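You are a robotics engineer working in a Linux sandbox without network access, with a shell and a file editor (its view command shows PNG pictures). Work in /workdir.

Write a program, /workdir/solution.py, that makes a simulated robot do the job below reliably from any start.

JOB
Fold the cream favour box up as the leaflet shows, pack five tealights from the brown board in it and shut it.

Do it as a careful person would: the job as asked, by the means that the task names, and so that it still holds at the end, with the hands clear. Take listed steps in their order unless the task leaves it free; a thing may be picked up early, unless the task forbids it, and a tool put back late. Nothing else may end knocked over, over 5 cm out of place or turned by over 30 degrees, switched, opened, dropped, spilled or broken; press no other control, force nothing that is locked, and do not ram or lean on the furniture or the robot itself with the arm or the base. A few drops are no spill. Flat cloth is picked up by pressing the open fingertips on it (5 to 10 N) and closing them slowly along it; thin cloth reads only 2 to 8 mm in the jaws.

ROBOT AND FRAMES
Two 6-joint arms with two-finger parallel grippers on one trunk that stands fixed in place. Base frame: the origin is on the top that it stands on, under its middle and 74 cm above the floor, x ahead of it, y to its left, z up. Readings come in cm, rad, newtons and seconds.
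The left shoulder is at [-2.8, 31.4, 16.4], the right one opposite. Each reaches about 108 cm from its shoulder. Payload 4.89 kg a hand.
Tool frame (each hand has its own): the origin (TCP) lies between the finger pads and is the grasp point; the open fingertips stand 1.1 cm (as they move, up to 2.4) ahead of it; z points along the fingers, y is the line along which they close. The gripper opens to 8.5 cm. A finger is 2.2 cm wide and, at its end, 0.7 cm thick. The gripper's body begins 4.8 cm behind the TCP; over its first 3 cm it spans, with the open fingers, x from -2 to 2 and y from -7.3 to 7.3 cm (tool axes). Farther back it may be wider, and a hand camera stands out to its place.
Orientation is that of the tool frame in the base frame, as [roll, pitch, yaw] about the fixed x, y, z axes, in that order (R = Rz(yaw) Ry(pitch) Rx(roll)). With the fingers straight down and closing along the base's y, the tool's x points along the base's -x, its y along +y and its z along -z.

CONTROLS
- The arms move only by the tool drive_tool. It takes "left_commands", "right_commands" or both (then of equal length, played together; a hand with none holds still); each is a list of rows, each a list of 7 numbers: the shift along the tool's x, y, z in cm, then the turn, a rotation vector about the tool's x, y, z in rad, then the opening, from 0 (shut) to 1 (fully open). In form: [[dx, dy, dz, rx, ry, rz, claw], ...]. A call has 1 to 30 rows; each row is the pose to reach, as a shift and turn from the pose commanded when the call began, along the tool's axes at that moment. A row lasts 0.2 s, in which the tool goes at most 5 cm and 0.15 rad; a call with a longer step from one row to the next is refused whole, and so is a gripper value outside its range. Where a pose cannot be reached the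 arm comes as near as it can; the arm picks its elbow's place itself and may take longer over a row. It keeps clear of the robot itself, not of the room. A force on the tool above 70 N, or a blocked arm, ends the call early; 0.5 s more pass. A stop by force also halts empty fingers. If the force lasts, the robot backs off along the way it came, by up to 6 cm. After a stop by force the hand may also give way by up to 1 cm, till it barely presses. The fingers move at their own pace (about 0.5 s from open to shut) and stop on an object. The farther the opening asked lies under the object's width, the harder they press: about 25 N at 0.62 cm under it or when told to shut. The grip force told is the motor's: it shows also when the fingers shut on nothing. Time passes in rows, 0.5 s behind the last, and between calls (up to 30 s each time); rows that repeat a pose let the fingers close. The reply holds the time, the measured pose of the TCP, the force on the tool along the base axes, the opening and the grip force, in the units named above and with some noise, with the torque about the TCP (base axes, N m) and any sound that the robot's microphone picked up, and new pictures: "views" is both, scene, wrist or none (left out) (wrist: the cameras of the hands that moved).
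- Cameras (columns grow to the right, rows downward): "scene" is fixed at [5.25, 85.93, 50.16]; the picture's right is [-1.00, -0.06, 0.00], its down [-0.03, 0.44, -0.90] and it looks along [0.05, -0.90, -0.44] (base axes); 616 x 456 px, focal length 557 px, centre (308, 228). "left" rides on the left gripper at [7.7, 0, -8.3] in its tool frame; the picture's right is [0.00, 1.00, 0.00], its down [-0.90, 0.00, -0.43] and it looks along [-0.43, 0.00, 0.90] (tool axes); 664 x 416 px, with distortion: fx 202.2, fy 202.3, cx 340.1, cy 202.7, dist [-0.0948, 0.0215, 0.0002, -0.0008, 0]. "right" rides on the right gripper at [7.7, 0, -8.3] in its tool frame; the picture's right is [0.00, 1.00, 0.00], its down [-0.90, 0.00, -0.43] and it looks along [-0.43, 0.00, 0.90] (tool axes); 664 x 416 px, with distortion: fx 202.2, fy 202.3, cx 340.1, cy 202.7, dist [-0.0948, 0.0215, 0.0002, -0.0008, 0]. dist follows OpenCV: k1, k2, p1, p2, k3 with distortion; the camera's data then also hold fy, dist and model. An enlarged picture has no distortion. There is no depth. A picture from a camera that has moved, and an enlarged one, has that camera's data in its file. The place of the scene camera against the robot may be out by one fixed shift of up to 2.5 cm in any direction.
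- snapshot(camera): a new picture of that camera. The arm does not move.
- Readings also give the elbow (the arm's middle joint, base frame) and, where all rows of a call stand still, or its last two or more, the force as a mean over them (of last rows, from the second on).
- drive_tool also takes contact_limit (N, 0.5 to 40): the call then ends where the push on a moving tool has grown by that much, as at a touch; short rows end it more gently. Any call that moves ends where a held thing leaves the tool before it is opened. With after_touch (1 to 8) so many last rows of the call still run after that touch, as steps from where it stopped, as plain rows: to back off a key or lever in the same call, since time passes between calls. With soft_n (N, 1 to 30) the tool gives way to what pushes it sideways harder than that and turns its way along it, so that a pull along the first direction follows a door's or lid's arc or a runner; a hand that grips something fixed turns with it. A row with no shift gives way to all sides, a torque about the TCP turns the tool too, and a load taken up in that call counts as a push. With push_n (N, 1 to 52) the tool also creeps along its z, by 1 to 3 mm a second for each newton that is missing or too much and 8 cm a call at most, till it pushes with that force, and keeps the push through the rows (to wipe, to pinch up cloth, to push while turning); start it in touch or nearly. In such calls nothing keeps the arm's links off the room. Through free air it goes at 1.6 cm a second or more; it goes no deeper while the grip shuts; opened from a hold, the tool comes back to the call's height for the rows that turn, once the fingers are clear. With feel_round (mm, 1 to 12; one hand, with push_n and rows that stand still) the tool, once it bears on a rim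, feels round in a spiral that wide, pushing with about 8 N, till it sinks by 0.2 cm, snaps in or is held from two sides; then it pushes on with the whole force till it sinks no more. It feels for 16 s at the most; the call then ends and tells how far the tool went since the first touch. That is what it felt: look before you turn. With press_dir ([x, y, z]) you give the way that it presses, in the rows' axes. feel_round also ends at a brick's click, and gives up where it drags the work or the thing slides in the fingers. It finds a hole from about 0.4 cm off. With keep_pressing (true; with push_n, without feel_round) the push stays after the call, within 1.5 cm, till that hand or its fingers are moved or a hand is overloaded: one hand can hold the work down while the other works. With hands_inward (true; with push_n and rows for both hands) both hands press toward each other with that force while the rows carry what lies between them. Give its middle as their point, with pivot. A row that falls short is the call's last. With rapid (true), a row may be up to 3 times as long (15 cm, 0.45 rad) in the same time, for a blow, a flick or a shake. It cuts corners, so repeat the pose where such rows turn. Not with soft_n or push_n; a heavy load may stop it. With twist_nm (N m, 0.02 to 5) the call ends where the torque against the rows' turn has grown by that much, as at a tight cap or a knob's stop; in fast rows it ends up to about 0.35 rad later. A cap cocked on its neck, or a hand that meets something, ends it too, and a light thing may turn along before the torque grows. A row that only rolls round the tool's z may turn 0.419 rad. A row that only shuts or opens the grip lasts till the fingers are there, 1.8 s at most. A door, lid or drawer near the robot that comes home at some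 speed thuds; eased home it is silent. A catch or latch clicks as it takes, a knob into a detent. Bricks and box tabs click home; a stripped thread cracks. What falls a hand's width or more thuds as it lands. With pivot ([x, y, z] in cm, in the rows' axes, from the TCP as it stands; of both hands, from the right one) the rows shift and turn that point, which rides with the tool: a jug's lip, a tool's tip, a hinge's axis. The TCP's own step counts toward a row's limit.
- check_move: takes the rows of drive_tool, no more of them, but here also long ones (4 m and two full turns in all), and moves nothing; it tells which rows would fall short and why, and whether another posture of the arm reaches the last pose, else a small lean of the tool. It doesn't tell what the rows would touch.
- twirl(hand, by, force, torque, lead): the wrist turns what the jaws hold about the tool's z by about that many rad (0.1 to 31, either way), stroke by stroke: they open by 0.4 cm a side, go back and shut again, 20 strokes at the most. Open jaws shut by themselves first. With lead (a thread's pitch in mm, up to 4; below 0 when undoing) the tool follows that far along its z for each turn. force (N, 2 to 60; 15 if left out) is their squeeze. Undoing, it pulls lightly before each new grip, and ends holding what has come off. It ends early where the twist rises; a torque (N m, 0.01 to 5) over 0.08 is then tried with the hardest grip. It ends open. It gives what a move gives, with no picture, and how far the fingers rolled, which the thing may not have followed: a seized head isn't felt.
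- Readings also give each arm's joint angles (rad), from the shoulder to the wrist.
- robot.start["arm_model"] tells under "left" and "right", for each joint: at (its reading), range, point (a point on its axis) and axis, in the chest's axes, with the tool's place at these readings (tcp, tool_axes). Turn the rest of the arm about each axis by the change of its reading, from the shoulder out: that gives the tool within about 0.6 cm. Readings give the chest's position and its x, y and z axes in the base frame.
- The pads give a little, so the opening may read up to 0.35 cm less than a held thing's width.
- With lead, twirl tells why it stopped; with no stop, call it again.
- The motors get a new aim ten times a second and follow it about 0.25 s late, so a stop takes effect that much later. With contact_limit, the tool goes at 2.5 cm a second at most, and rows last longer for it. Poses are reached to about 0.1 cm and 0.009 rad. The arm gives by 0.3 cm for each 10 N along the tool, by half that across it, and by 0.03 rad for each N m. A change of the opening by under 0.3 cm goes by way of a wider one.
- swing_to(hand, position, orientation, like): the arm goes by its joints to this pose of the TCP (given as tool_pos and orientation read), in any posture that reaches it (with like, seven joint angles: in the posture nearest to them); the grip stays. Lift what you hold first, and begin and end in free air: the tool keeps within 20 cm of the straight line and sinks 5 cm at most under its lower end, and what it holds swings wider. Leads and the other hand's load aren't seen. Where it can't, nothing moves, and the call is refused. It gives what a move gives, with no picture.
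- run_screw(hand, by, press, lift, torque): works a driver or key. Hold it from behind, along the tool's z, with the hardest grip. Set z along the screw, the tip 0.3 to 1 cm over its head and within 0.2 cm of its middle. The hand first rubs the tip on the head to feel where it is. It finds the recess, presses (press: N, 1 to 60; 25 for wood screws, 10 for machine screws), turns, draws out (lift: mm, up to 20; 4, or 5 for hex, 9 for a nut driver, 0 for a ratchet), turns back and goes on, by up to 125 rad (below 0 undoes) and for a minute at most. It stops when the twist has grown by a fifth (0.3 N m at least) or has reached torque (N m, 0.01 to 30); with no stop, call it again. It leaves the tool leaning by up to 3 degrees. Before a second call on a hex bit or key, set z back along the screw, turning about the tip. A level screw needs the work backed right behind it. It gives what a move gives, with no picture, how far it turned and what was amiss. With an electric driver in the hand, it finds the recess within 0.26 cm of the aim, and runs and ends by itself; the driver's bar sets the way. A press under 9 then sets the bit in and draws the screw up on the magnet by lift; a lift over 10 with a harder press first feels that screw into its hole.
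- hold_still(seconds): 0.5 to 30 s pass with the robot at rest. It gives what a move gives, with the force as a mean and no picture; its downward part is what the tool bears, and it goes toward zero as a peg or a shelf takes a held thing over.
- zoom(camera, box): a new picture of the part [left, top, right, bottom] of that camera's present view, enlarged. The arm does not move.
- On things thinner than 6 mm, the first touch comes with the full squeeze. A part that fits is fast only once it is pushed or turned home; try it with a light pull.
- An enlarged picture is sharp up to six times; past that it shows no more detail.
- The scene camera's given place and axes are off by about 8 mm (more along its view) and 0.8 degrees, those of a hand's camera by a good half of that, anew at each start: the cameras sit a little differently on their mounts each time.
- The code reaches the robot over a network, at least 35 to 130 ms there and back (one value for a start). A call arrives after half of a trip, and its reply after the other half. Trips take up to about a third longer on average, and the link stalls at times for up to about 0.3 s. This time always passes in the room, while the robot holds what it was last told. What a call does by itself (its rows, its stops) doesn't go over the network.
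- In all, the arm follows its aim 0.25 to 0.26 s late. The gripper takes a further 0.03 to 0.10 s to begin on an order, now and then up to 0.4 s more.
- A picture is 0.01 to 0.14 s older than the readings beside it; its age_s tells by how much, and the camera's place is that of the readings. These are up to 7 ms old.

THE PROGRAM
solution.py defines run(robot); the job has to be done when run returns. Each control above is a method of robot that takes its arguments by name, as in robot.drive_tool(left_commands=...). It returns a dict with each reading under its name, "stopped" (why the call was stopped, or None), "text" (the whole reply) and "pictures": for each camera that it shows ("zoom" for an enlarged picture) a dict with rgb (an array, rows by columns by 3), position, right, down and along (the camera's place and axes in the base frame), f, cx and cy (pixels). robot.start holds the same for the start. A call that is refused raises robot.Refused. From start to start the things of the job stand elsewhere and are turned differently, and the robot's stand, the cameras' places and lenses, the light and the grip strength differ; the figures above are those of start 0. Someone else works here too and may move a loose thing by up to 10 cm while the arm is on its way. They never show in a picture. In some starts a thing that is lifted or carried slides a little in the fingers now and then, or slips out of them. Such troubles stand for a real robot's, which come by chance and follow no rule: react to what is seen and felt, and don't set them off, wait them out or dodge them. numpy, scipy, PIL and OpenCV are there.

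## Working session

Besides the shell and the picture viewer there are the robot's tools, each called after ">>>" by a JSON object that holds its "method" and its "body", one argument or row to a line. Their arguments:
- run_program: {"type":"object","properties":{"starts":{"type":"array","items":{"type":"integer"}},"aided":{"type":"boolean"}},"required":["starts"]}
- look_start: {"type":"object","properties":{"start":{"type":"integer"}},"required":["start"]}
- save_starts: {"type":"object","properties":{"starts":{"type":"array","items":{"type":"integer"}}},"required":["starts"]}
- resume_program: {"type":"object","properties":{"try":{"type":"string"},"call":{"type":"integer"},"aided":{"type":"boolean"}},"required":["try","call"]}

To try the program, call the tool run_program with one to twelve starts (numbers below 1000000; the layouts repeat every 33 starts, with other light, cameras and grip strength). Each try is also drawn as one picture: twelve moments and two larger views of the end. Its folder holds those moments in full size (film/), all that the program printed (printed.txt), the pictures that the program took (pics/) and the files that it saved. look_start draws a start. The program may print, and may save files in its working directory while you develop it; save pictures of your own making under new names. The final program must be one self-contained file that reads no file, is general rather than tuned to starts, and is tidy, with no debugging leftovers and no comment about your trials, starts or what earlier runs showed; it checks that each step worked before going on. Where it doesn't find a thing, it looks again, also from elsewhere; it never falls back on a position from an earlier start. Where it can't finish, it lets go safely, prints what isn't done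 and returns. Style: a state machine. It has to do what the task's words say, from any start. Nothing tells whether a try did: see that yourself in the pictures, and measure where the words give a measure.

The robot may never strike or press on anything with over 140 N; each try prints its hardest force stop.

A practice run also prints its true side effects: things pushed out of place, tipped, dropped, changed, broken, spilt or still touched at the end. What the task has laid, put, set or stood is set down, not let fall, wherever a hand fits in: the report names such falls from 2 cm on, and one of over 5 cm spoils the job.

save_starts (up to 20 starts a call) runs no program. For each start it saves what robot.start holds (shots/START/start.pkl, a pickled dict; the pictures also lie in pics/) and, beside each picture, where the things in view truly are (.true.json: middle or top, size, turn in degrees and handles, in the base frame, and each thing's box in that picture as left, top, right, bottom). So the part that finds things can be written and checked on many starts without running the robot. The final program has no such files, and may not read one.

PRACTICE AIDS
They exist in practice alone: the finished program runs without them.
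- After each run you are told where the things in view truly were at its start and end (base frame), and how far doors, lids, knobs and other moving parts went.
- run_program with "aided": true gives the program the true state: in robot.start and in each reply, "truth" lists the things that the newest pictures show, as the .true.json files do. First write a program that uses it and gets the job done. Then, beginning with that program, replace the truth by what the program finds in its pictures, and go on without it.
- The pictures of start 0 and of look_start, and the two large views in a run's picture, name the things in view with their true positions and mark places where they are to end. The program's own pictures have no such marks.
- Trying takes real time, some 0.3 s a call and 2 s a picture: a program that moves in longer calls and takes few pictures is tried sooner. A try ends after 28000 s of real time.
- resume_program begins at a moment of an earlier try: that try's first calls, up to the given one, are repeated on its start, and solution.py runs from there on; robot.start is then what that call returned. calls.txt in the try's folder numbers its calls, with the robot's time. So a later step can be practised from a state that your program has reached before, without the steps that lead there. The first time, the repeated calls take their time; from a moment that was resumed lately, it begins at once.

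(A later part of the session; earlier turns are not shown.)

>>> {"method": "run_program", "body": {
  "starts": [339,358,352,366,368,371,373,375,376,378,383,386],
  "aided": true
}}

```text
start 339: the program ran to its end; ended at 1148 s after 527 calls; force stops 0; side effects: none; picture: runs/053_start339/film.png
truly, at the start (base frame, cm): cream favour box middle [6.8, 22.3, 0.2], turned 156.0 degrees; tealight middle [11.8, -22.0, 1.9], turned -176.0 degrees; cream favour box inside top [6.7, 22.2, 0.3], turned 156.0 degrees; tealight middle [6.8, -14.3, 1.9], turned 167.0 degrees; tealight middle [15.8, -13.7, 1.9], turned 150.0 degrees; tealight middle [16.8, -29.7, 1.9], turned -159.0 degrees; tealight middle [7.8, -30.3, 1.9], turned -142.0 degrees; box leaflet middle [41.9, 6.5, 13.3], turned -79.0 degrees; cream favour box left back ear middle [13.3, 9.3, 0.2], turned to 0.0 degrees (shut 90.0, open 0.0); cream favour box left lid wing middle [8.6, 1.3, 0.2], turned to 0.0 degrees (shut 90.0, open 0.0); cream favour box left side middle [17.1, 17.7, 0.2], turned to -0.0 degrees (shut 90.0, open 0.0); brown board middle [11.8, -22.0, 0.5], turned -176.0 degrees; cream favour box left front ear middle [20.9, 26.2, 0.2], turned to -0.0 degrees (shut 90.0, open 0.0)
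truly, at the end (base frame, cm): cream favour box middle [21.4, 0.4, 0.2], turned 17.0 degrees; cream favour box inside top [21.3, 0.5, 0.3], turned 17.0 degrees; cream favour box wall top middle [23.2, -5.7, 5.5], turned to 87.4 degrees (shut 90.0, open 0.0); cream favour box front wall middle [23.3, -6.0, 2.8], turned to 89.5 degrees (shut 90.0, open 0.0); cream favour box inner wall middle [23.1, -5.3, 2.9], turned to 91.8 degrees (shut 90.0, open 0.0); cream favour box lid flap middle [23.0, -4.9, 2.6], turned to 84.5 degrees (shut 90.0, open 0.0); cream favour box lid middle [21.2, 1.0, 5.1], turned to 95.2 degrees (shut 90.0, open 0.0); cream favour box right side middle [29.7, 2.9, 2.8], turned to 90.1 degrees (shut 90.0, open 0.0); cream favour box right lid wing middle [28.9, 3.2, 3.2], turned to 96.2 degrees (shut 90.0, open 0.0); cream favour box left lid wing middle [13.6, -1.5, 3.1], turned to 94.8 degrees (shut 90.0, open 0.0); cream favour box left side middle [13.1, -2.1, 2.8], turned to 90.0 degrees (shut 90.0, open 0.0); cream favour box back wall middle [19.4, 6.8, 2.8], turned to 87.8 degrees (shut 90.0, open 0.0); box leaflet middle [41.9, 6.5, 13.3], turned -79.0 degrees; brown board middle [11.8, -22.0, 0.5], turned -176.0 degrees
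truly, parts that move: cream favour box left back ear turns from 90 (shut) to 0 (open) degrees: 0 at the start, -56.3 to 149.6 on the way, 87.6 at the end; cream favour box left lid wing turns from 90 (shut) to 0 (open) degrees: 0 at the start, 0 to 160.4 on the way, 94.8 at the end; cream favour box left side turns from 90 (shut) to 0 (open) degrees: -0 at the start, -0 to 154.1 on the way, 90 at the end; cream favour box left front ear turns from 90 (shut) to 0 (open) degrees: -0 at the start, -56.3 to 149.8 on the way, 89.6 at the end; cream favour box back wall turns from 90 (shut) to 0 (open) degrees: -0 at the start, -0.7 to 90.5 on the way, 87.8 at the end; cream favour box lid turns from 90 (shut) to 0 (open) degrees: 0 at the start, -0.1 to 95.2 on the way, 95.2 at the end; cream favour box right back ear turns from 90 (shut) to 0 (open) degrees: 0 at the start, -53.4 to 150.3 on the way, 89.5 at the end; cream favour box right side turns from 90 (shut) to 0 (open) degrees: -0 at the start, -0 to 153.2 on the way, 90.1 at the end
pack: a tealight has moved
The box is folded, packed and shut.

start 358: the program ran to its end; ended at 1298 s after 577 calls; force stops 0; side effects: none; picture: runs/053_start358/film.png
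truly, at the start (base frame, cm): cream favour box middle [3.8, 21.4, 0.2], turned 143.0 degrees; tealight middle [8.8, -23.7, 1.9], turned -82.0 degrees; cream favour box inside top [3.7, 21.2, 0.3], turned 143.0 degrees; tealight middle [1.4, -29.2, 1.9], turned -99.0 degrees; tealight middle [0.3, -20.3, 1.9], turned -116.0 degrees; tealight middle [17.3, -27.1, 1.9], turned -48.0 degrees; tealight middle [16.1, -18.1, 1.9], turned -65.0 degrees; box leaflet middle [37.1, 18.4, 13.3], turned -85.0 degrees
truly, at the end (base frame, cm): cream favour box middle [15.3, 8.5, 0.2], turned 51.0 degrees; cream favour box inside top [15.1, 8.6, 0.3], turned 51.0 degrees; cream favour box wall top middle [20.2, 4.5, 5.4], turned to 94.4 degrees (shut 90.0, open 0.0); cream favour box front wall middle [20.5, 4.3, 2.8], turned to 89.5 degrees (shut 90.0, open 0.0); cream favour box inner wall middle [19.9, 4.7, 2.8], turned to 84.8 degrees (shut 90.0, open 0.0); cream favour box lid middle [14.7, 8.9, 5.2], turned to 95.0 degrees (shut 90.0, open 0.0); cream favour box left lid wing middle [9.9, 2.6, 3.2], turned to 96.3 degrees (shut 90.0, open 0.0); cream favour box left side middle [9.8, 1.8, 2.8], turned to 89.9 degrees (shut 90.0, open 0.0); cream favour box right side middle [20.7, 15.2, 2.8], turned to 89.8 degrees (shut 90.0, open 0.0); cream favour box back wall middle [10.0, 12.8, 2.8], turned to 87.8 degrees (shut 90.0, open 0.0); box leaflet middle [37.1, 18.4, 13.3], turned -85.0 degrees; brown board middle [8.8, -23.7, 0.5], turned -82.0 degrees
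truly, parts that move: cream favour box back wall turns from 90 (shut) to 0 (open) degrees: -0 at the start, -0.3 to 90.5 on the way, 87.8 at the end; cream favour box left back ear turns from 90 (shut) to 0 (open) degrees: 0 at the start, -69.2 to 143.9 on the way, 85.2 at the end; cream favour box left side turns from 90 (shut) to 0 (open) degrees: -0 at the start, -0 to 158.1 on the way, 89.9 at the end; cream favour box lid turns from 90 (shut) to 0 (open) degrees: -0 at the start, -0.9 to 95.1 on the way, 95 at the end; cream favour box right back ear turns from 90 (shut) to 0 (open) degrees: 0 at the start, -68.1 to 150.6 on the way, 88.1 at the end; cream favour box right side turns from 90 (shut) to 0 (open) degrees: 0 at the start, 0 to 157.7 on the way, 89.8 at the end; cream favour box front wall turns from 90 (shut) to 0 (open) degrees: -0 at the start, -0.1 to 90.5 on the way, 89.5 at the end; cream favour box left lid wing turns from 90 (shut) to 0 (open) degrees: 0 at the start, 0 to 161.8 on the way, 96.3 at the end
pack: a tealight has moved
The box is folded, packed and shut.

start 352: the program ran to its end; ended at 1110 s after 505 calls; force stops 0; side effects: none; picture: runs/053_start352/film.png
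truly, at the start (base frame, cm): cream favour box middle [5.4, 20.5, 0.2], turned -155.0 degrees; tealight middle [3.6, -16.6, 1.9], turned -110.0 degrees; cream favour box inside top [5.4, 20.4, 0.3], turned -155.0 degrees; tealight middle [19.1, -12.6, 1.9], turned -59.0 degrees; tealight middle [21.3, -21.3, 1.9], turned -42.0 degrees; tealight middle [5.8, -25.3, 1.9], turned -93.0 degrees; tealight middle [12.5, -18.9, 1.9], turned -76.0 degrees; box leaflet middle [39.2, 14.3, 13.3], turned -90.0 degrees; cream favour box left lid wing middle [22.4, 8.1, 0.2], turned to 0.0 degrees (shut 90.0, open 0.0); cream favour box lid flap middle [16.6, -3.5, 0.2], turned to 0.0 degrees (shut 90.0, open 0.0); cream favour box lid middle [13.0, 4.1, 0.2], turned to -0.0 degrees (shut 90.0, open 0.0); cream favour box left back ear middle [19.5, 16.9, 0.2], turned to 0.0 degrees (shut 90.0, open 0.0); brown board middle [12.5, -18.9, 0.5], turned -76.0 degrees
truly, at the end (base frame, cm): cream favour box inside top [18.3, 9.5, 0.3], turned 70.0 degrees; cream favour box lid middle [17.8, 9.7, 5.2], turned to 94.8 degrees (shut 90.0, open 0.0); cream favour box wall top middle [24.5, 7.3, 5.5], turned to 87.8 degrees (shut 90.0, open 0.0); cream favour box back wall middle [12.1, 11.7, 2.8], turned to 87.8 degrees (shut 90.0, open 0.0); cream favour box right side middle [21.4, 17.6, 2.8], turned to 89.8 degrees (shut 90.0, open 0.0); cream favour box inner wall middle [24.1, 7.5, 2.9], turned to 91.4 degrees (shut 90.0, open 0.0); cream favour box lid flap middle [23.7, 7.6, 2.7], turned to 85.0 degrees (shut 90.0, open 0.0); cream favour box front wall middle [24.8, 7.2, 2.8], turned to 89.5 degrees (shut 90.0, open 0.0); cream favour box left lid wing middle [15.4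, 2.1, 3.2], turned to 96.3 degrees (shut 90.0, open 0.0); cream favour box left side middle [15.6, 1.3, 2.8], turned to 89.8 degrees (shut 90.0, open 0.0); box leaflet middle [39.2, 14.3, 13.3], turned -90.0 degrees; brown board middle [12.5, -18.9, 0.5], turned -76.0 degrees
truly, parts that move: cream favour box left lid wing turns from 90 (shut) to 0 (open) degrees: 0 at the start, 0 to 161.7 on the way, 96.3 at the end; cream favour box lid flap turns from 90 (shut) to 0 (open) degrees: 0 at the start, 0 to 129.3 on the way, 85 at the end; cream favour box lid turns from 90 (shut) to 0 (open) degrees: -0 at the start, -0.3 to 95 on the way, 94.8 at the end; cream favour box left back ear turns from 90 (shut) to 0 (open) degrees: 0 at the start, -58.8 to 149.7 on the way, 87.4 at the end; cream favour box back wall turns from 90 (shut) to 0 (open) degrees: -0 at the start, -0.3 to 90.5 on the way, 87.8 at the end; cream favour box right back ear turns from 90 (shut) to 0 (open) degrees: 0 at the start, -64.1 to 150 on the way, 89.5 at the end; cream favour box right side turns from 90 (shut) to 0 (open) degrees: -0 at the start, -0 to 156.5 on the way, 89.8 at the end; cream favour box left side turns from 90 (shut) to 0 (open) degrees: -0 at the start, -0 to 154.9 on the way, 89.8 at the end
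The box is folded, packed and shut.

start 366: the program ran to its end; ended at 1088 s after 490 calls; force stops 0; side effects: none; picture: runs/053_start366/film.png
truly, at the start (base frame, cm): cream favour box middle [11.7, 27.3, 0.2], turned -168.0 degrees; tealight middle [17.8, -11.9, 1.9], turned -9.0 degrees; cream favour box inside top [11.7, 27.2, 0.3], turned -168.0 degrees; tealight middle [19.0, -30.3, 1.9], turned -43.0 degrees; tealight middle [10.9, -26.4, 1.9], turned -60.0 degrees; tealight middle [25.9, -15.8, 1.9], turned 8.0 degrees; tealight middle [18.4, -21.1, 1.9], turned -26.0 degrees; box leaflet middle [46.7, 14.0, 13.3], turned -90.0 degrees
truly, at the end (base frame, cm): cream favour box middle [23.4, 0.1, 0.2], turned -9.0 degrees; cream favour box inside top [23.4, 0.3, 0.3], turned -9.0 degrees; cream favour box wall top middle [22.4, -6.1, 5.5], turned to 88.3 degrees (shut 90.0, open 0.0); cream favour box front wall middle [22.3, -6.5, 2.8], turned to 89.5 degrees (shut 90.0, open 0.0); cream favour box inner wall middle [22.4, -5.8, 2.9], turned to 90.9 degrees (shut 90.0, open 0.0); brown board middle [18.4, -21.1, 0.5], turned -26.0 degrees; cream favour box lid middle [23.5, 0.8, 5.2], turned to 94.5 degrees (shut 90.0, open 0.0); cream favour box left side middle [14.8, 1.5, 2.8], turned to 89.8 degrees (shut 90.0, open 0.0); cream favour box right lid wing middle [31.4, -0.6, 3.2], turned to 94.2 degrees (shut 90.0, open 0.0); cream favour box right side middle [31.9, -1.2, 2.8], turned to 90.0 degrees (shut 90.0, open 0.0); cream favour box back wall middle [24.4, 6.8, 2.8], turned to 87.8 degrees (shut 90.0, open 0.0); box leaflet middle [46.7, 14.0, 13.3], turned -90.0 degrees
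truly, parts that move: cream favour box left back ear turns from 90 (shut) to 0 (open) degrees: 0 at the start, -51 to 150 on the way, 89.5 at the end; cream favour box back wall turns from 90 (shut) to 0 (open) degrees: -0 at the start, -0.7 to 90.5 on the way, 87.8 at the end; cream favour box left side turns from 90 (shut) to 0 (open) degrees: -0 at the start, -0 to 152.6 on the way, 89.8 at the end; cream favour box lid turns from 90 (shut) to 0 (open) degrees: -0 at the start, -0.3 to 94.5 on the way, 94.5 at the end; cream favour box right back ear turns from 90 (shut) to 0 (open) degrees: 0 at the start, -62.5 to 149 on the way, 87.7 at the end; cream favour box right side turns from 90 (shut) to 0 (open) degrees: -0 at the start, -0 to 156 on the way, 90 at the end; cream favour box front wall turns from 90 (shut) to 0 (open) degrees: -0 at the start, -0.1 to 90.5 on the way, 89.5 at the end; cream favour box left lid wing turns from 90 (shut) to 0 (open) degrees: 0 at the start, 0 to 162.8 on the way, 96.2 at the end
pack: a tealight has moved
The box is folded, packed and shut.

start 368: the program ran to its end; ended at 1011 s after 485 calls; force stops 0; side effects: none; picture: runs/053_start368/film.png
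truly, at the start (base frame, cm): cream favour box middle [18.2, 28.0, 0.2], turned 15.0 degrees; tealight middle [27.3, -18.4, 1.9], turned -137.0 degrees; cream favour box inside top [18.2, 28.1, 0.3], turned 15.0 degrees; tealight middle [19.7, -13.2, 1.9], turned -154.0 degrees; tealight middle [20.2, -4.1, 1.9], turned 172.0 degrees; tealight middle [12.1, -8.1, 1.9], turned -171.0 degrees; tealight middle [19.2, -22.4, 1.9], turned -120.0 degrees; box leaflet middle [47.9, 0.7, 13.3], turned -86.0 degrees; cream favour box right front ear middle [31.5, 21.9, 0.2], turned to -0.0 degrees (shut 90.0, open 0.0); brown board middle [19.7, -13.2, 0.5], turned -154.0 degrees; cream favour box right side middle [29.2, 30.8, 0.2], turned to -0.0 degrees (shut 90.0, open 0.0); cream favour box inner wall middle [22.1, 13.2, 0.2], turned to 0.0 degrees (shut 90.0, open 0.0)
truly, at the end (base frame, cm): cream favour box inside top [23.2, 8.1, 0.3], turned -1.0 degrees; cream favour box lid middle [23.2, 8.6, 5.1], turned to 95.2 degrees (shut 90.0, open 0.0); cream favour box wall top middle [23.1, 1.6, 5.5], turned to 82.1 degrees (shut 90.0, open 0.0); cream favour box back wall middle [23.2, 14.7, 2.8], turned to 87.8 degrees (shut 90.0, open 0.0); cream favour box left side middle [14.5, 8.0, 2.8], turned to 89.9 degrees (shut 90.0, open 0.0); cream favour box inner wall middle [23.1, 2.0, 2.9], turned to 97.1 degrees (shut 90.0, open 0.0); cream favour box lid flap middle [23.1, 2.4, 2.6], turned to 84.5 degrees (shut 90.0, open 0.0); cream favour box front wall middle [23.1, 1.2, 2.8], turned to 89.5 degrees (shut 90.0, open 0.0); cream favour box right lid wing middle [31.1, 8.4, 3.2], turned to 97.0 degrees (shut 90.0, open 0.0); cream favour box right side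 middle [31.8, 7.8, 2.8], turned to 90.3 degrees (shut 90.0, open 0.0); box leaflet middle [47.9, 0.7, 13.3], turned -86.0 degrees; brown board middle [19.7, -13.5, 0.5], turned -153.0 degrees
truly, parts that move: cream favour box right front ear turns from 90 (shut) to 0 (open) degrees: -0 at the start, -58.8 to 150.2 on the way, 89.6 at the end; cream favour box right side turns from 90 (shut) to 0 (open) degrees: -0 at the start, -0 to 154.9 on the way, 90.3 at the end; cream favour box inner wall turns from 90 (shut) to 0 (open) degrees: 0 at the start, 0 to 110.3 on the way, 97.1 at the end; cream favour box front wall turns from 90 (shut) to 0 (open) degrees: -0 at the start, -0.1 to 90.5 on the way, 89.5 at the end; cream favour box back wall turns from 90 (shut) to 0 (open) degrees: -0 at the start, -0.4 to 90.5 on the way, 87.8 at the end; cream favour box wall top turns from 90 (shut) to 0 (open) degrees: -0 at the start, -0 to 98.1 on the way, 82.1 at the end; cream favour box left side turns from 90 (shut) to 0 (open) degrees: -0 at the start, -0 to 152.2 on the way, 89.9 at the end; cream favour box right back ear turns from 90 (shut) to 0 (open) degrees: 0 at the start, -58.8 to 149.3 on the way, 88 at the end
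The box is folded, packed and shut.

start 371: the program ran to its end; ended at 1053 s after 493 calls; force stops 0; side effects: none; picture: runs/053_start371/film.png
truly, at the start (base frame, cm): cream favour box middle [9.5, 24.8, 0.2], turned -178.0 degrees; tealight middle [12.3, -27.8, 1.9], turned -33.0 degrees; cream favour box inside top [9.5, 24.7, 0.3], turned -178.0 degrees; tealight middle [16.7, -19.7, 1.9], turned 1.0 degrees; tealight middle [12.1, -11.8, 1.9], turned 18.0 degrees; tealight middle [21.3, -27.6, 1.9], turned -16.0 degrees; tealight middle [21.1, -11.6, 1.9], turned 35.0 degrees; box leaflet middle [41.9, 22.4, 13.3], turned -86.0 degrees; cream favour box left lid wing middle [20.4, 6.8, 0.2], turned to 0.0 degrees (shut 90.0, open 0.0); cream favour box left back ear middle [21.1, 16.1, 0.2], turned to 0.0 degrees (shut 90.0, open 0.0)
truly, at the end (base frame, cm): cream favour box inside top [19.7, 5.9, 0.3], turned 58.0 degrees; cream favour box lid middle [19.2, 6.1, 5.3], turned to 94.0 degrees (shut 90.0, open 0.0); cream favour box wall top middle [25.2, 2.4, 5.5], turned to 89.2 degrees (shut 90.0, open 0.0); cream favour box back wall middle [14.1, 9.3, 2.8], turned to 87.7 degrees (shut 90.0, open 0.0); cream favour box right side middle [24.4, 13.1, 2.8], turned to 89.9 degrees (shut 90.0, open 0.0); cream favour box lid flap middle [24.5, 2.9, 2.9], turned to 85.8 degrees (shut 90.0, open 0.0); cream favour box inner wall middle [24.9, 2.6, 2.9], turned to 90.1 degrees (shut 90.0, open 0.0); cream favour box front wall middle [25.5, 2.2, 2.8], turned to 89.5 degrees (shut 90.0, open 0.0); cream favour box left lid wing middle [15.2, -0.8, 3.3], turned to 94.4 degrees (shut 90.0, open 0.0); cream favour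 box left side middle [15.3, -1.6, 2.8], turned to 89.8 degrees (shut 90.0, open 0.0); box leaflet middle [41.9, 22.4, 13.3], turned -86.0 degrees; brown board middle [16.7, -19.7, 0.5], turned 1.0 degrees
truly, parts that move: cream favour box left lid wing turns from 90 (shut) to 0 (open) degrees: 0 at the start, 0 to 158.6 on the way, 94.4 at the end; cream favour box left back ear turns from 90 (shut) to 0 (open) degrees: 0 at the start, -48.7 to 149.9 on the way, 87.8 at the end; cream favour box back wall turns from 90 (shut) to 0 (open) degrees: -0 at the start, -0.7 to 90.5 on the way, 87.7 at the end; cream favour box right back ear turns from 90 (shut) to 0 (open) degrees: 0 at the start, -56.9 to 149 on the way, 89.5 at the end; cream favour box lid turns from 90 (shut) to 0 (open) degrees: -0 at the start, -1.2 to 94 on the way, 94 at the end; cream favour box right side turns from 90 (shut) to 0 (open) degrees: -0 at the start, -0 to 154.2 on the way, 89.9 at the end; cream favour box left side turns from 90 (shut) to 0 (open) degrees: -0 at the start, -0 to 151.9 on the way, 89.8 at the end; cream favour box right lid wing turns from 90 (shut) to 0 (open) degrees: 0 at the start, 0 to 162.8 on the way, 96.5 at the end
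The box is folded, packed and shut.

start 373: the program ran to its end; ended at 1154 s after 517 calls; force stops 0; side effects: none; picture: runs/053_start373/film.png
truly, at the start (base frame, cm): cream favour box middle [8.7, 18.5, 0.2], turned 156.0 degrees; tealight middle [5.4, -23.2, 1.9], turned -117.0 degrees; tealight middle [14.0, -20.1, 1.9], turned -100.0 degrees; tealight middle [22.7, -17.0, 1.9], turned -83.0 degrees; tealight middle [21.2, -25.9, 1.9], turned -66.0 degrees; tealight middle [6.9, -14.4, 1.9], turned -134.0 degrees; box leaflet middle [42.3, 15.3, 13.3], turned -97.0 degrees; cream favour box left back ear middle [15.2, 5.4, 0.2], turned to 0.0 degrees (shut 90.0, open 0.0); cream favour box left side middle [19.0, 13.9, 0.2], turned to -0.0 degrees (shut 90.0, open 0.0); cream favour box left lid wing middle [10.4, -2.5, 0.2], turned to 0.0 degrees (shut 90.0, open 0.0)
truly, at the end (base frame, cm): cream favour box middle [20.4, 14.6, 0.2], turned 169.0 degrees; tealight middle [24.3, 11.2, 1.3], turned -54.0 degrees; tealight middle [15.9, 15.2, 1.3], turned 165.0 degrees; cream favour box wall top middle [21.6, 20.9, 5.5], turned to 82.1 degrees (shut 90.0, open 0.0); cream favour box front wall middle [21.7, 21.2, 2.8], turned to 89.5 degrees (shut 90.0, open 0.0); cream favour box inner wall middle [21.5, 20.5, 2.9], turned to 97.0 degrees (shut 90.0, open 0.0); cream favour box lid flap middle [21.5, 20.1, 3.0], turned to 86.2 degrees (shut 90.0, open 0.0); cream favour box lid middle [20.2, 14.0, 5.3], turned to 93.6 degrees (shut 90.0, open 0.0); cream favour box left side middle [28.9, 12.9, 2.8], turned to 89.7 degrees (shut 90.0, open 0.0); box leaflet middle [42.3, 15.3, 13.3], turned -97.0 degrees; cream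 favour box right lid wing middle [12.4, 15.8, 3.4], turned to 95.4 degrees (shut 90.0, open 0.0); cream favour box right side middle [11.9, 16.4, 2.8], turned to 89.7 degrees (shut 90.0, open 0.0); cream favour box left back ear middle [24.7, 7.3, 2.8], turned to 89.5 degrees (shut 90.0, open 0.0); cream favour box back wall middle [19.0, 8.0, 2.8], turned to 87.7 degrees (shut 90.0, open 0.0); cream favour box right back ear middle [13.5, 9.6, 2.8], turned to 89.5 degrees (shut 90.0, open 0.0); brown board middle [14.0, -20.1, 0.5], turned -100.0 degrees
truly, parts that move: cream favour box left back ear turns from 90 (shut) to 0 (open) degrees: 0 at the start, -60.6 to 150.1 on the way, 89.5 at the end; cream favour box left side turns from 90 (shut) to 0 (open) degrees: -0 at the start, -0 to 155.4 on the way, 89.7 at the end; cream favour box left lid wing turns from 90 (shut) to 0 (open) degrees: 0 at the start, 0 to 160.3 on the way, 95.2 at the end; cream favour box back wall turns from 90 (shut) to 0 (open) degrees: -0 at the start, -0.6 to 90.5 on the way, 87.7 at the end; cream favour box lid turns from 90 (shut) to 0 (open) degrees: -0 at the start, -0.2 to 93.6 on the way, 93.6 at the end; cream favour box right back ear turns from 90 (shut) to 0 (open) degrees: 0 at the start, -59.5 to 148.4 on the way, 89.5 at the end; cream favour box right side turns from 90 (shut) to 0 (open) degrees: -0 at the start, -0 to 155 on the way, 89.7 at the end; cream favour box front wall turns from 90 (shut) to 0 (open) degrees: -0 at the start, -0.1 to 90.5 on the way, 89.5 at the end
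The box is folded, packed and shut.

start 375: the program ran to its end; ended at 1040 s after 501 calls; force stops 0; side effects: none; picture: runs/053_start375/film.png
truly, at the start (base frame, cm): cream favour box middle [9.2, 20.9, 0.2], turned 158.0 degrees; tealight middle [12.5, -21.9, 1.9], turned -109.0 degrees; tealight middle [30.3, -26.5, 1.9], turned -41.0 degrees; tealight middle [28.0, -17.8, 1.9], turned -58.0 degrees; tealight middle [21.4, -24.2, 1.9], turned -75.0 degrees; tealight middle [14.8, -30.6, 1.9], turned -92.0 degrees; box leaflet middle [42.7, 15.6, 13.3], turned -99.0 degrees; cream favour box left back ear middle [16.2, 8.1, 0.2], turned to 0.0 degrees (shut 90.0, open 0.0); cream favour box left side middle [19.7, 16.6, 0.2], turned to -0.0 degrees (shut 90.0, open 0.0); cream favour box left lid wing middle [11.6, 0.0, 0.2], turned to 0.0 degrees (shut 90.0, open 0.0); brown board middle [21.4, -24.2, 0.5], turned -75.0 degrees; cream favour box left front ear middle [23.2, 25.2, 0.2], turned to -0.0 degrees (shut 90.0, open 0.0); cream favour box back wall middle [5.7, 12.3, 0.2], turned to -0.0 degrees (shut 90.0, open 0.0); cream favour box lid middle [2.3, 4.2, 0.2], turned to -0.0 degrees (shut 90.0, open 0.0)
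truly, at the end (base frame, cm): cream favour box middle [19.0, -2.1, 0.2], turned 10.0 degrees; cream favour box wall top middle [20.1, -8.4, 5.5], turned to 90.9 degrees (shut 90.0, open 0.0); cream favour box front wall middle [20.1, -8.7, 2.8], turned to 89.5 degrees (shut 90.0, open 0.0); cream favour box inner wall middle [20.0, -8.0, 2.8], turned to 88.3 degrees (shut 90.0, open 0.0); brown board middle [21.4, -24.2, 0.5], turned -75.0 degrees; cream favour box lid middle [18.8, -1.4, 5.3], turned to 93.7 degrees (shut 90.0, open 0.0); cream favour box right lid wing middle [26.7, -0.3, 3.3], turned to 96.0 degrees (shut 90.0, open 0.0); cream favour box right side middle [27.5, -0.6, 2.8], turned to 89.9 degrees (shut 90.0, open 0.0); cream favour box left side middle [10.4, -3.6, 2.8], turned to 90.1 degrees (shut 90.0, open 0.0); cream favour box back wall middle [17.8, 4.5, 2.8], turned to 87.7 degrees (shut 90.0, open 0.0); box leaflet middle [42.7, 15.6, 13.3], turned -99.0 degrees
truly, parts that move: cream favour box left back ear turns from 90 (shut) to 0 (open) degrees: 0 at the start, -43.7 to 149.6 on the way, 87.9 at the end; cream favour box left side turns from 90 (shut) to 0 (open) degrees: -0 at the start, -0 to 150.6 on the way, 90.1 at the end; cream favour box left lid wing turns from 90 (shut) to 0 (open) degrees: 0 at the start, 0 to 165 on the way, 98.3 at the end; cream favour box left front ear turns from 90 (shut) to 0 (open) degrees: -0 at the start, -43.8 to 149.4 on the way, 89.6 at the end; cream favour box back wall turns from 90 (shut) to 0 (open) degrees: -0 at the start, -0.6 to 90.5 on the way, 87.7 at the end; cream favour box lid turns from 90 (shut) to 0 (open) degrees: -0 at the start, -0.1 to 93.7 on the way, 93.7 at the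 end; cream favour box right back ear turns from 90 (shut) to 0 (open) degrees: 0 at the start, -57.1 to 149.7 on the way, 89.5 at the end; cream favour box right side turns from 90 (shut) to 0 (open) degrees: -0 at the start, -0 to 154.3 on the way, 89.9 at the end
pack: a tealight has moved
The box is folded, packed and shut.

start 376: the program ran to its end; ended at 1080 s after 540 calls; force stops 3, the hardest at 70 N; side effects: none; picture: runs/053_start376/film.png
truly, at the start (base frame, cm): cream favour box middle [10.6, 17.2, 0.2], turned 156.0 degrees; tealight middle [24.1, -26.3, 1.9], turned -59.0 degrees; cream favour box inside top [10.5, 17.1, 0.3], turned 156.0 degrees; tealight middle [16.3, -21.3, 1.9], turned -93.0 degrees; tealight middle [8.1, -25.4, 1.9], turned -110.0 degrees; tealight middle [24.5, -17.3, 1.9], turned -76.0 degrees; tealight middle [8.6, -16.4, 1.9], turned -127.0 degrees; box leaflet middle [45.1, 1.5, 13.3], turned -85.0 degrees; cream favour box left side middle [21.0, 12.7, 0.2], turned to -0.0 degrees (shut 90.0, open 0.0); cream favour box left back ear middle [17.2, 4.2, 0.2], turned to 0.0 degrees (shut 90.0, open 0.0); cream favour box left front ear middle [24.7, 21.1, 0.2], turned to -0.0 degrees (shut 90.0, open 0.0); cream favour box left lid wing middle [12.5, -3.7, 0.2], turned to 0.0 degrees (shut 90.0, open 0.0)
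truly, at the end (base frame, cm): cream favour box lid middle [22.6, -1.7, 5.4], turned to 93.0 degrees (shut 90.0, open 0.0); cream favour box wall top middle [24.4, -8.5, 5.5], turned to 82.2 degrees (shut 90.0, open 0.0); cream favour box back wall middle [21.0, 4.2, 2.8], turned to 87.7 degrees (shut 90.0, open 0.0); cream favour box left side middle [14.4, -4.6, 2.8], turned to 89.9 degrees (shut 90.0, open 0.0); cream favour box lid flap middle [24.2, -7.7, 3.1], turned to 86.8 degrees (shut 90.0, open 0.0); cream favour box inner wall middle [24.3, -8.1, 2.9], turned to 96.9 degrees (shut 90.0, open 0.0); cream favour box front wall middle [24.5, -8.8, 2.8], turned to 89.5 degrees (shut 90.0, open 0.0); cream favour box right lid wing middle [30.3, 0.1, 3.4], turned to 97.5 degrees (shut 90.0, open 0.0); cream favour box right side middle [31.1, -0.2, 2.8], turned to 90.2 degrees (shut 90.0, open 0.0); box leaflet middle [45.1, 1.5, 13.3], turned -85.0 degrees; brown board middle [16.3, -21.3, 0.5], turned -93.0 degrees
truly, parts that move: cream favour box left side turns from 90 (shut) to 0 (open) degrees: -0 at the start, -0 to 154.1 on the way, 89.9 at the end; cream favour box left back ear turns from 90 (shut) to 0 (open) degrees: 0 at the start, -56.3 to 149.7 on the way, 89.5 at the end; cream favour box left front ear turns from 90 (shut) to 0 (open) degrees: -0 at the start, -56.4 to 150.1 on the way, 89.6 at the end; cream favour box left lid wing turns from 90 (shut) to 0 (open) degrees: 0 at the start, 0 to 166 on the way, 98.5 at the end; cream favour box back wall turns from 90 (shut) to 0 (open) degrees: -0 at the start, -0.6 to 90.5 on the way, 87.7 at the end; cream favour box lid turns from 90 (shut) to 0 (open) degrees: -0 at the start, -0.4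 to 93 on the way, 93 at the end; cream favour box right back ear turns from 90 (shut) to 0 (open) degrees: 0 at the start, -60 to 148.7 on the way, 87.9 at the end; cream favour box right side turns from 90 (shut) to 0 (open) degrees: -0 at the start, -0 to 155.2 on the way, 90.2 at the end
turn_ear: stopped in row 1 (left hand): the force on the tool passed its limit at 70 N (the readings are from after the stop); the commanded pose is now the measured one
turn_ear: stopped in row 1 (left hand): the force on the tool passed its limit at 70 N (the readings are from after the stop); the commanded pose is now the measured one
turn_ear: stopped in row 1 (left hand): the force on the tool passed its limit at 70 N (the readings are from after the stop); the commanded pose is now the measured one
The box is folded, packed and shut.

start 378: the program ran to its end; ended at 957 s after 465 calls; force stops 0; side effects: none; picture: runs/053_start378/film.png
truly, at the start (base frame, cm): cream favour box middle [9.0, 24.0, 0.2], turned 156.0 degrees; tealight middle [11.6, -9.1, 1.9], turned 8.0 degrees; cream favour box inside top [8.9, 23.8, 0.3], turned 156.0 degrees; tealight middle [20.5, -10.5, 1.9], turned 25.0 degrees; tealight middle [14.8, -17.7, 1.9], turned -9.0 degrees; box leaflet middle [46.3, 10.9, 13.3], turned -75.0 degrees
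truly, at the end (base frame, cm): cream favour box middle [23.1, 3.5, 0.2], turned 5.0 degrees; cream favour box lid middle [23.0, 4.2, 5.4], turned to 92.4 degrees (shut 90.0, open 0.0); cream favour box wall top middle [23.7, -2.8, 5.5], turned to 81.7 degrees (shut 90.0, open 0.0); cream favour box left lid wing middle [15.1, 3.1, 3.5], turned to 96.2 degrees (shut 90.0, open 0.0); cream favour box left side middle [14.5, 2.7, 2.8], turned to 89.6 degrees (shut 90.0, open 0.0); cream favour box back wall middle [22.4, 10.2, 2.8], turned to 87.6 degrees (shut 90.0, open 0.0); cream favour box lid flap middle [23.6, -2.0, 3.2], turned to 87.3 degrees (shut 90.0, open 0.0); cream favour box inner wall middle [23.7, -2.5, 2.9], turned to 97.4 degrees (shut 90.0, open 0.0); cream favour box front wall middle [23.7, -3.2, 2.8], turned to 89.5 degrees (shut 90.0, open 0.0); cream favour box right lid wing middle [31.0, 4.7, 3.5], turned to 96.3 degrees (shut 90.0, open 0.0); cream favour box right side middle [31.7, 4.3, 2.8], turned to 89.9 degrees (shut 90.0, open 0.0); box leaflet middle [46.3, 10.9, 13.3], turned -75.0 degrees; brown board middle [14.3, -18.3, 0.5], turned -6.0 degrees
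truly, parts that move: cream favour box back wall turns from 90 (shut) to 0 (open) degrees: -0 at the start, -0.7 to 90.5 on the way, 87.6 at the end; cream favour box left back ear turns from 90 (shut) to 0 (open) degrees: 0 at the start, -54.9 to 149.4 on the way, 89.5 at the end; cream favour box left side turns from 90 (shut) to 0 (open) degrees: -0 at the start, -0 to 153.7 on the way, 89.6 at the end; cream favour box lid turns from 90 (shut) to 0 (open) degrees: -0 at the start, -0.8 to 92.7 on the way, 92.4 at the end; cream favour box right back ear turns from 90 (shut) to 0 (open) degrees: 0 at the start, -54 to 148.8 on the way, 87.7 at the end; cream favour box right side turns from 90 (shut) to 0 (open) degrees: -0 at the start, -0 to 153.4 on the way, 89.9 at the end; cream favour box front wall turns from 90 (shut) to 0 (open) degrees: -0 at the start, -0.1 to 90.5 on the way, 89.5 at the end; cream favour box left lid wing turns from 90 (shut) to 0 (open) degrees: 0 at the start, 0 to 162.3 on the way, 96.2 at the end
The box is folded, packed and shut.

start 383: the program ran to its end; ended at 1040 s after 484 calls; force stops 0; side effects: none; picture: runs/053_start383/film.png
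truly, at the start (base frame, cm): cream favour box middle [16.8, -26.0, 0.2], turned -17.0 degrees; tealight middle [9.8, 23.3, 1.9], turned -117.0 degrees; cream favour box inside top [16.8, -25.9, 0.3], turned -17.0 degrees; tealight middle [26.8, 16.5, 1.9], turned -49.0 degrees; tealight middle [18.3, 19.9, 1.9], turned -83.0 degrees; tealight middle [25.7, 25.4, 1.9], turned -66.0 degrees; tealight middle [11.0, 14.4, 1.9], turned -100.0 degrees; cream favour box right lid wing middle [31.8, -11.3, 0.2], turned to 0.0 degrees (shut 90.0, open 0.0); cream favour box lid flap middle [24.4, -0.7, 0.2], turned to 0.0 degrees (shut 90.0, open 0.0); cream favour box lid middle [22.0, -8.7, 0.2], turned to -0.0 degrees (shut 90.0, open 0.0); cream favour box right back ear middle [30.2, -20.4, 0.2], turned to 0.0 degrees (shut 90.0, open 0.0); large taped parcel middle [35.0, 78.0, 9.0], turned 178.0 degrees; brown board middle [18.3, 19.9, 0.5], turned -83.0 degrees; cream favour box back wall middle [19.4, -17.1, 0.2], turned to -0.0 degrees (shut 90.0, open 0.0); cream favour box left lid wing middle [12.3, -5.5, 0.2], turned to 0.0 degrees (shut 90.0, open 0.0)
truly, at the end (base frame, cm): cream favour box middle [23.6, 0.0, 0.2], turned 152.0 degrees; tealight middle [28.9, -0.2, 1.3], turned -68.0 degrees; cream favour box inside top [23.5, -0.1, 0.3], turned 152.0 degrees; tealight middle [23.4, 2.7, 1.3], turned -89.0 degrees; tealight middle [26.4, -4.6, 1.3], turned -55.0 degrees; tealight middle [21.0, -2.0, 1.3], turned -109.0 degrees; tealight middle [19.2, 2.1, 1.3], turned -154.0 degrees; cream favour box lid middle [23.2, -0.6, 5.2], turned to 94.2 degrees (shut 90.0, open 0.0); cream favour box wall top middle [26.5, 5.6, 5.4], turned to 93.8 degrees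 (shut 90.0, open 0.0); cream favour box left back ear middle [25.7, -8.3, 2.8], turned to 89.5 degrees (shut 90.0, open 0.0); cream favour box back wall middle [20.4, -6.0, 2.8], turned to 87.8 degrees (shut 90.0, open 0.0); cream favour box left lid wing middle [30.4, -4.1, 3.3], turned to 95.3 degrees (shut 90.0, open 0.0); cream favour box left side middle [31.2, -4.0, 2.8], turned to 90.2 degrees (shut 90.0, open 0.0); cream favour box right back ear middle [15.5, -2.9, 2.8], turned to 89.5 degrees (shut 90.0, open 0.0); cream favour box lid flap middle [26.1, 4.9, 2.8], turned to 85.6 degrees (shut 90.0, open 0.0); cream favour box inner wall middle [26.3, 5.3, 2.8], turned to 85.4 degrees (shut 90.0, open 0.0)
truly, parts that move: cream favour box right lid wing turns from 90 (shut) to 0 (open) degrees: 0 at the start, 0 to 158.6 on the way, 94.2 at the end; cream favour box lid flap turns from 90 (shut) to 0 (open) degrees: 0 at the start, 0 to 124.7 on the way, 85.6 at the end; cream favour box lid turns from 90 (shut) to 0 (open) degrees: -0 at the start, -2.7 to 94.2 on the way, 94.2 at the end; cream favour box right back ear turns from 90 (shut) to 0 (open) degrees: 0 at the start, -61.8 to 146 on the way, 89.5 at the end; cream favour box back wall turns from 90 (shut) to 0 (open) degrees: -0 at the start, -0.7 to 90.5 on the way, 87.8 at the end; cream favour box left lid wing turns from 90 (shut) to 0 (open) degrees: 0 at the start, 0 to 160.4 on the way, 95.3 at the end; cream favour box left side turns from 90 (shut) to 0 (open) degrees: -0 at the start, -0 to 155.1 on the way, 90.2 at the end; cream favour box left back ear turns from 90 (shut) to 0 (open) degrees: 0 at the start, -57 to 150.4 on the way, 89.5 at the end
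pack: a tealight has moved
The box is folded, packed and shut.

start 386: the program ran to its end; ended at 942 s after 451 calls; force stops 0; side effects: none; picture: runs/053_start386/film.png
truly, at the start (base frame, cm): cream favour box middle [17.6, 26.2, 0.2], turned 159.0 degrees; tealight middle [17.4, -20.1, 1.9], turned -119.0 degrees; tealight middle [12.7, -12.3, 1.9], turned -153.0 degrees; tealight middle [26.6, -20.1, 1.9], turned -102.0 degrees; tealight middle [22.2, -28.0, 1.9], turned -85.0 degrees; tealight middle [8.3, -20.1, 1.9], turned -136.0 degrees; box leaflet middle [47.4, 3.9, 13.3], turned -93.0 degrees; cream favour box left back ear middle [24.9, 13.5, 0.2], turned to 0.0 degrees (shut 90.0, open 0.0); cream favour box left side middle [28.2, 22.2, 0.2], turned to -0.0 degrees (shut 90.0, open 0.0); cream favour box left lid wing middle [20.6, 5.4, 0.2], turned to 0.0 degrees (shut 90.0, open 0.0); cream favour box left front ear middle [31.5, 30.8, 0.2], turned to -0.0 degrees (shut 90.0, open 0.0)
truly, at the end (base frame, cm): cream favour box middle [23.7, -1.0, 0.2], turned 50.0 degrees; cream favour box inside top [23.6, -0.9, 0.3], turned 50.0 degrees; cream favour box wall top middle [28.6, -5.0, 5.4], turned to 94.5 degrees (shut 90.0, open 0.0); cream favour box front wall middle [28.9, -5.3, 2.8], turned to 89.5 degrees (shut 90.0, open 0.0); cream favour box inner wall middle [28.3, -4.8, 2.8], turned to 84.7 degrees (shut 90.0, open 0.0); cream favour box lid middle [23.2, -0.5, 5.2], turned to 94.2 degrees (shut 90.0, open 0.0); cream favour box left lid wing middle [18.3, -6.8, 3.3], turned to 96.7 degrees (shut 90.0, open 0.0); cream favour box left side middle [18.2, -7.7, 2.8], turned to 89.9 degrees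 (shut 90.0, open 0.0); cream favour box right side middle [29.2, 5.7, 2.8], turned to 90.4 degrees (shut 90.0, open 0.0); box leaflet middle [47.4, 3.9, 13.3], turned -93.0 degrees; brown board middle [17.4, -20.1, 0.5], turned -119.0 degrees; cream favour box back wall middle [18.5, 3.3, 2.8], turned to 87.8 degrees (shut 90.0, open 0.0)
truly, parts that move: cream favour box left back ear turns from 90 (shut) to 0 (open) degrees: 0 at the start, -56 to 150.2 on the way, 90 at the end; cream favour box left side turns from 90 (shut) to 0 (open) degrees: -0 at the start, -0 to 154 on the way, 89.9 at the end; cream favour box left lid wing turns from 90 (shut) to 0 (open) degrees: 0 at the start, 0 to 162.4 on the way, 96.7 at the end; cream favour box left front ear turns from 90 (shut) to 0 (open) degrees: -0 at the start, -56.1 to 148.4 on the way, 89.6 at the end; cream favour box back wall turns from 90 (shut) to 0 (open) degrees: -0 at the start, -0.4 to 90.5 on the way, 87.8 at the end; cream favour box lid turns from 90 (shut) to 0 (open) degrees: -0 at the start, -0.1 to 94.2 on the way, 94.2 at the end; cream favour box right back ear turns from 90 (shut) to 0 (open) degrees: 0 at the start, -57.1 to 149.5 on the way, 88.1 at the end; cream favour box right side turns from 90 (shut) to 0 (open) degrees: -0 at the start, -0 to 154.3 on the way, 90.4 at the end
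The box is folded, packed and shut.
```

```bash
cd /workdir && ls && cat mk.sh strip.sh tools/f.sh && wc src/*.py && ls runs | tail -15
```

```text
__pycache__
e1.py
e10.py
e2.py
e3.py
e4.py
e5.py
e6.py
e7.py
e8.py
e9.py
kin0.py
lib0.py
lib1.py
mk.sh
ops1.py
ops2.py
pics
plan1.py
runs
shots
solution.py
src
src_046
src_048
src_049
src_050
src_053
start0
strip.sh
tmp
tools
#!/bin/bash
cd /workdir; cat src/a_geom.py src/b_rig.py src/c_see.py src/c_eyes.py src/d_plan.py src/e_fold.py src/f_pack.py src/g_job.py src/z_dev.py "$@" > solution.py; python3 -m pyflakes solution.py 2>/dev/null; python3 -m py_compile solution.py
#!/bin/bash
cd /workdir; cat src/a_geom.py src/b_rig.py src/c_see.py src/c_eyes.py src/d_plan.py src/e_fold.py src/f_pack.py src/g_job.py | grep -v '#DEV' > ${1:-solution.py}; python3 -m py_compile ${1:-solution.py}; grep -n DEV ${1:-solution.py}
#!/bin/bash
grep -v "stop: .*by as much" | sed -e 's/  */ /g' -e 's/left/L/g; s/right/R/g; s/front/F/g; s/back/B/g; s/ wall//g; s/\[ /[/g' | cut -c1-${1:-140}
   418   2606  17269 src/a_geom.py
   219   1280  11369 src/b_rig.py
   165    995   8909 src/c_eyes.py
   324   2402  19152 src/c_see.py
   301   2034  16664 src/d_plan.py
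   351   2089  18926 src/e_fold.py
   157    863   7888 src/f_pack.py
   158    600   6468 src/g_job.py
    30    124   1562 src/x1.py
     9     63    781 src/x2.py
    47    171   3322 src/x3.py
     8     12    166 src/x4.py
    50    482   5733 src/y_truth.py
    43    253   3735 src/z_dev.py
  2280  13974 121944 total
052_start42
052_start44
052_start9
053_start339
053_start352
053_start358
053_start366
053_start368
053_start371
053_start373
053_start375
053_start376
053_start378
053_start383
053_start386
```

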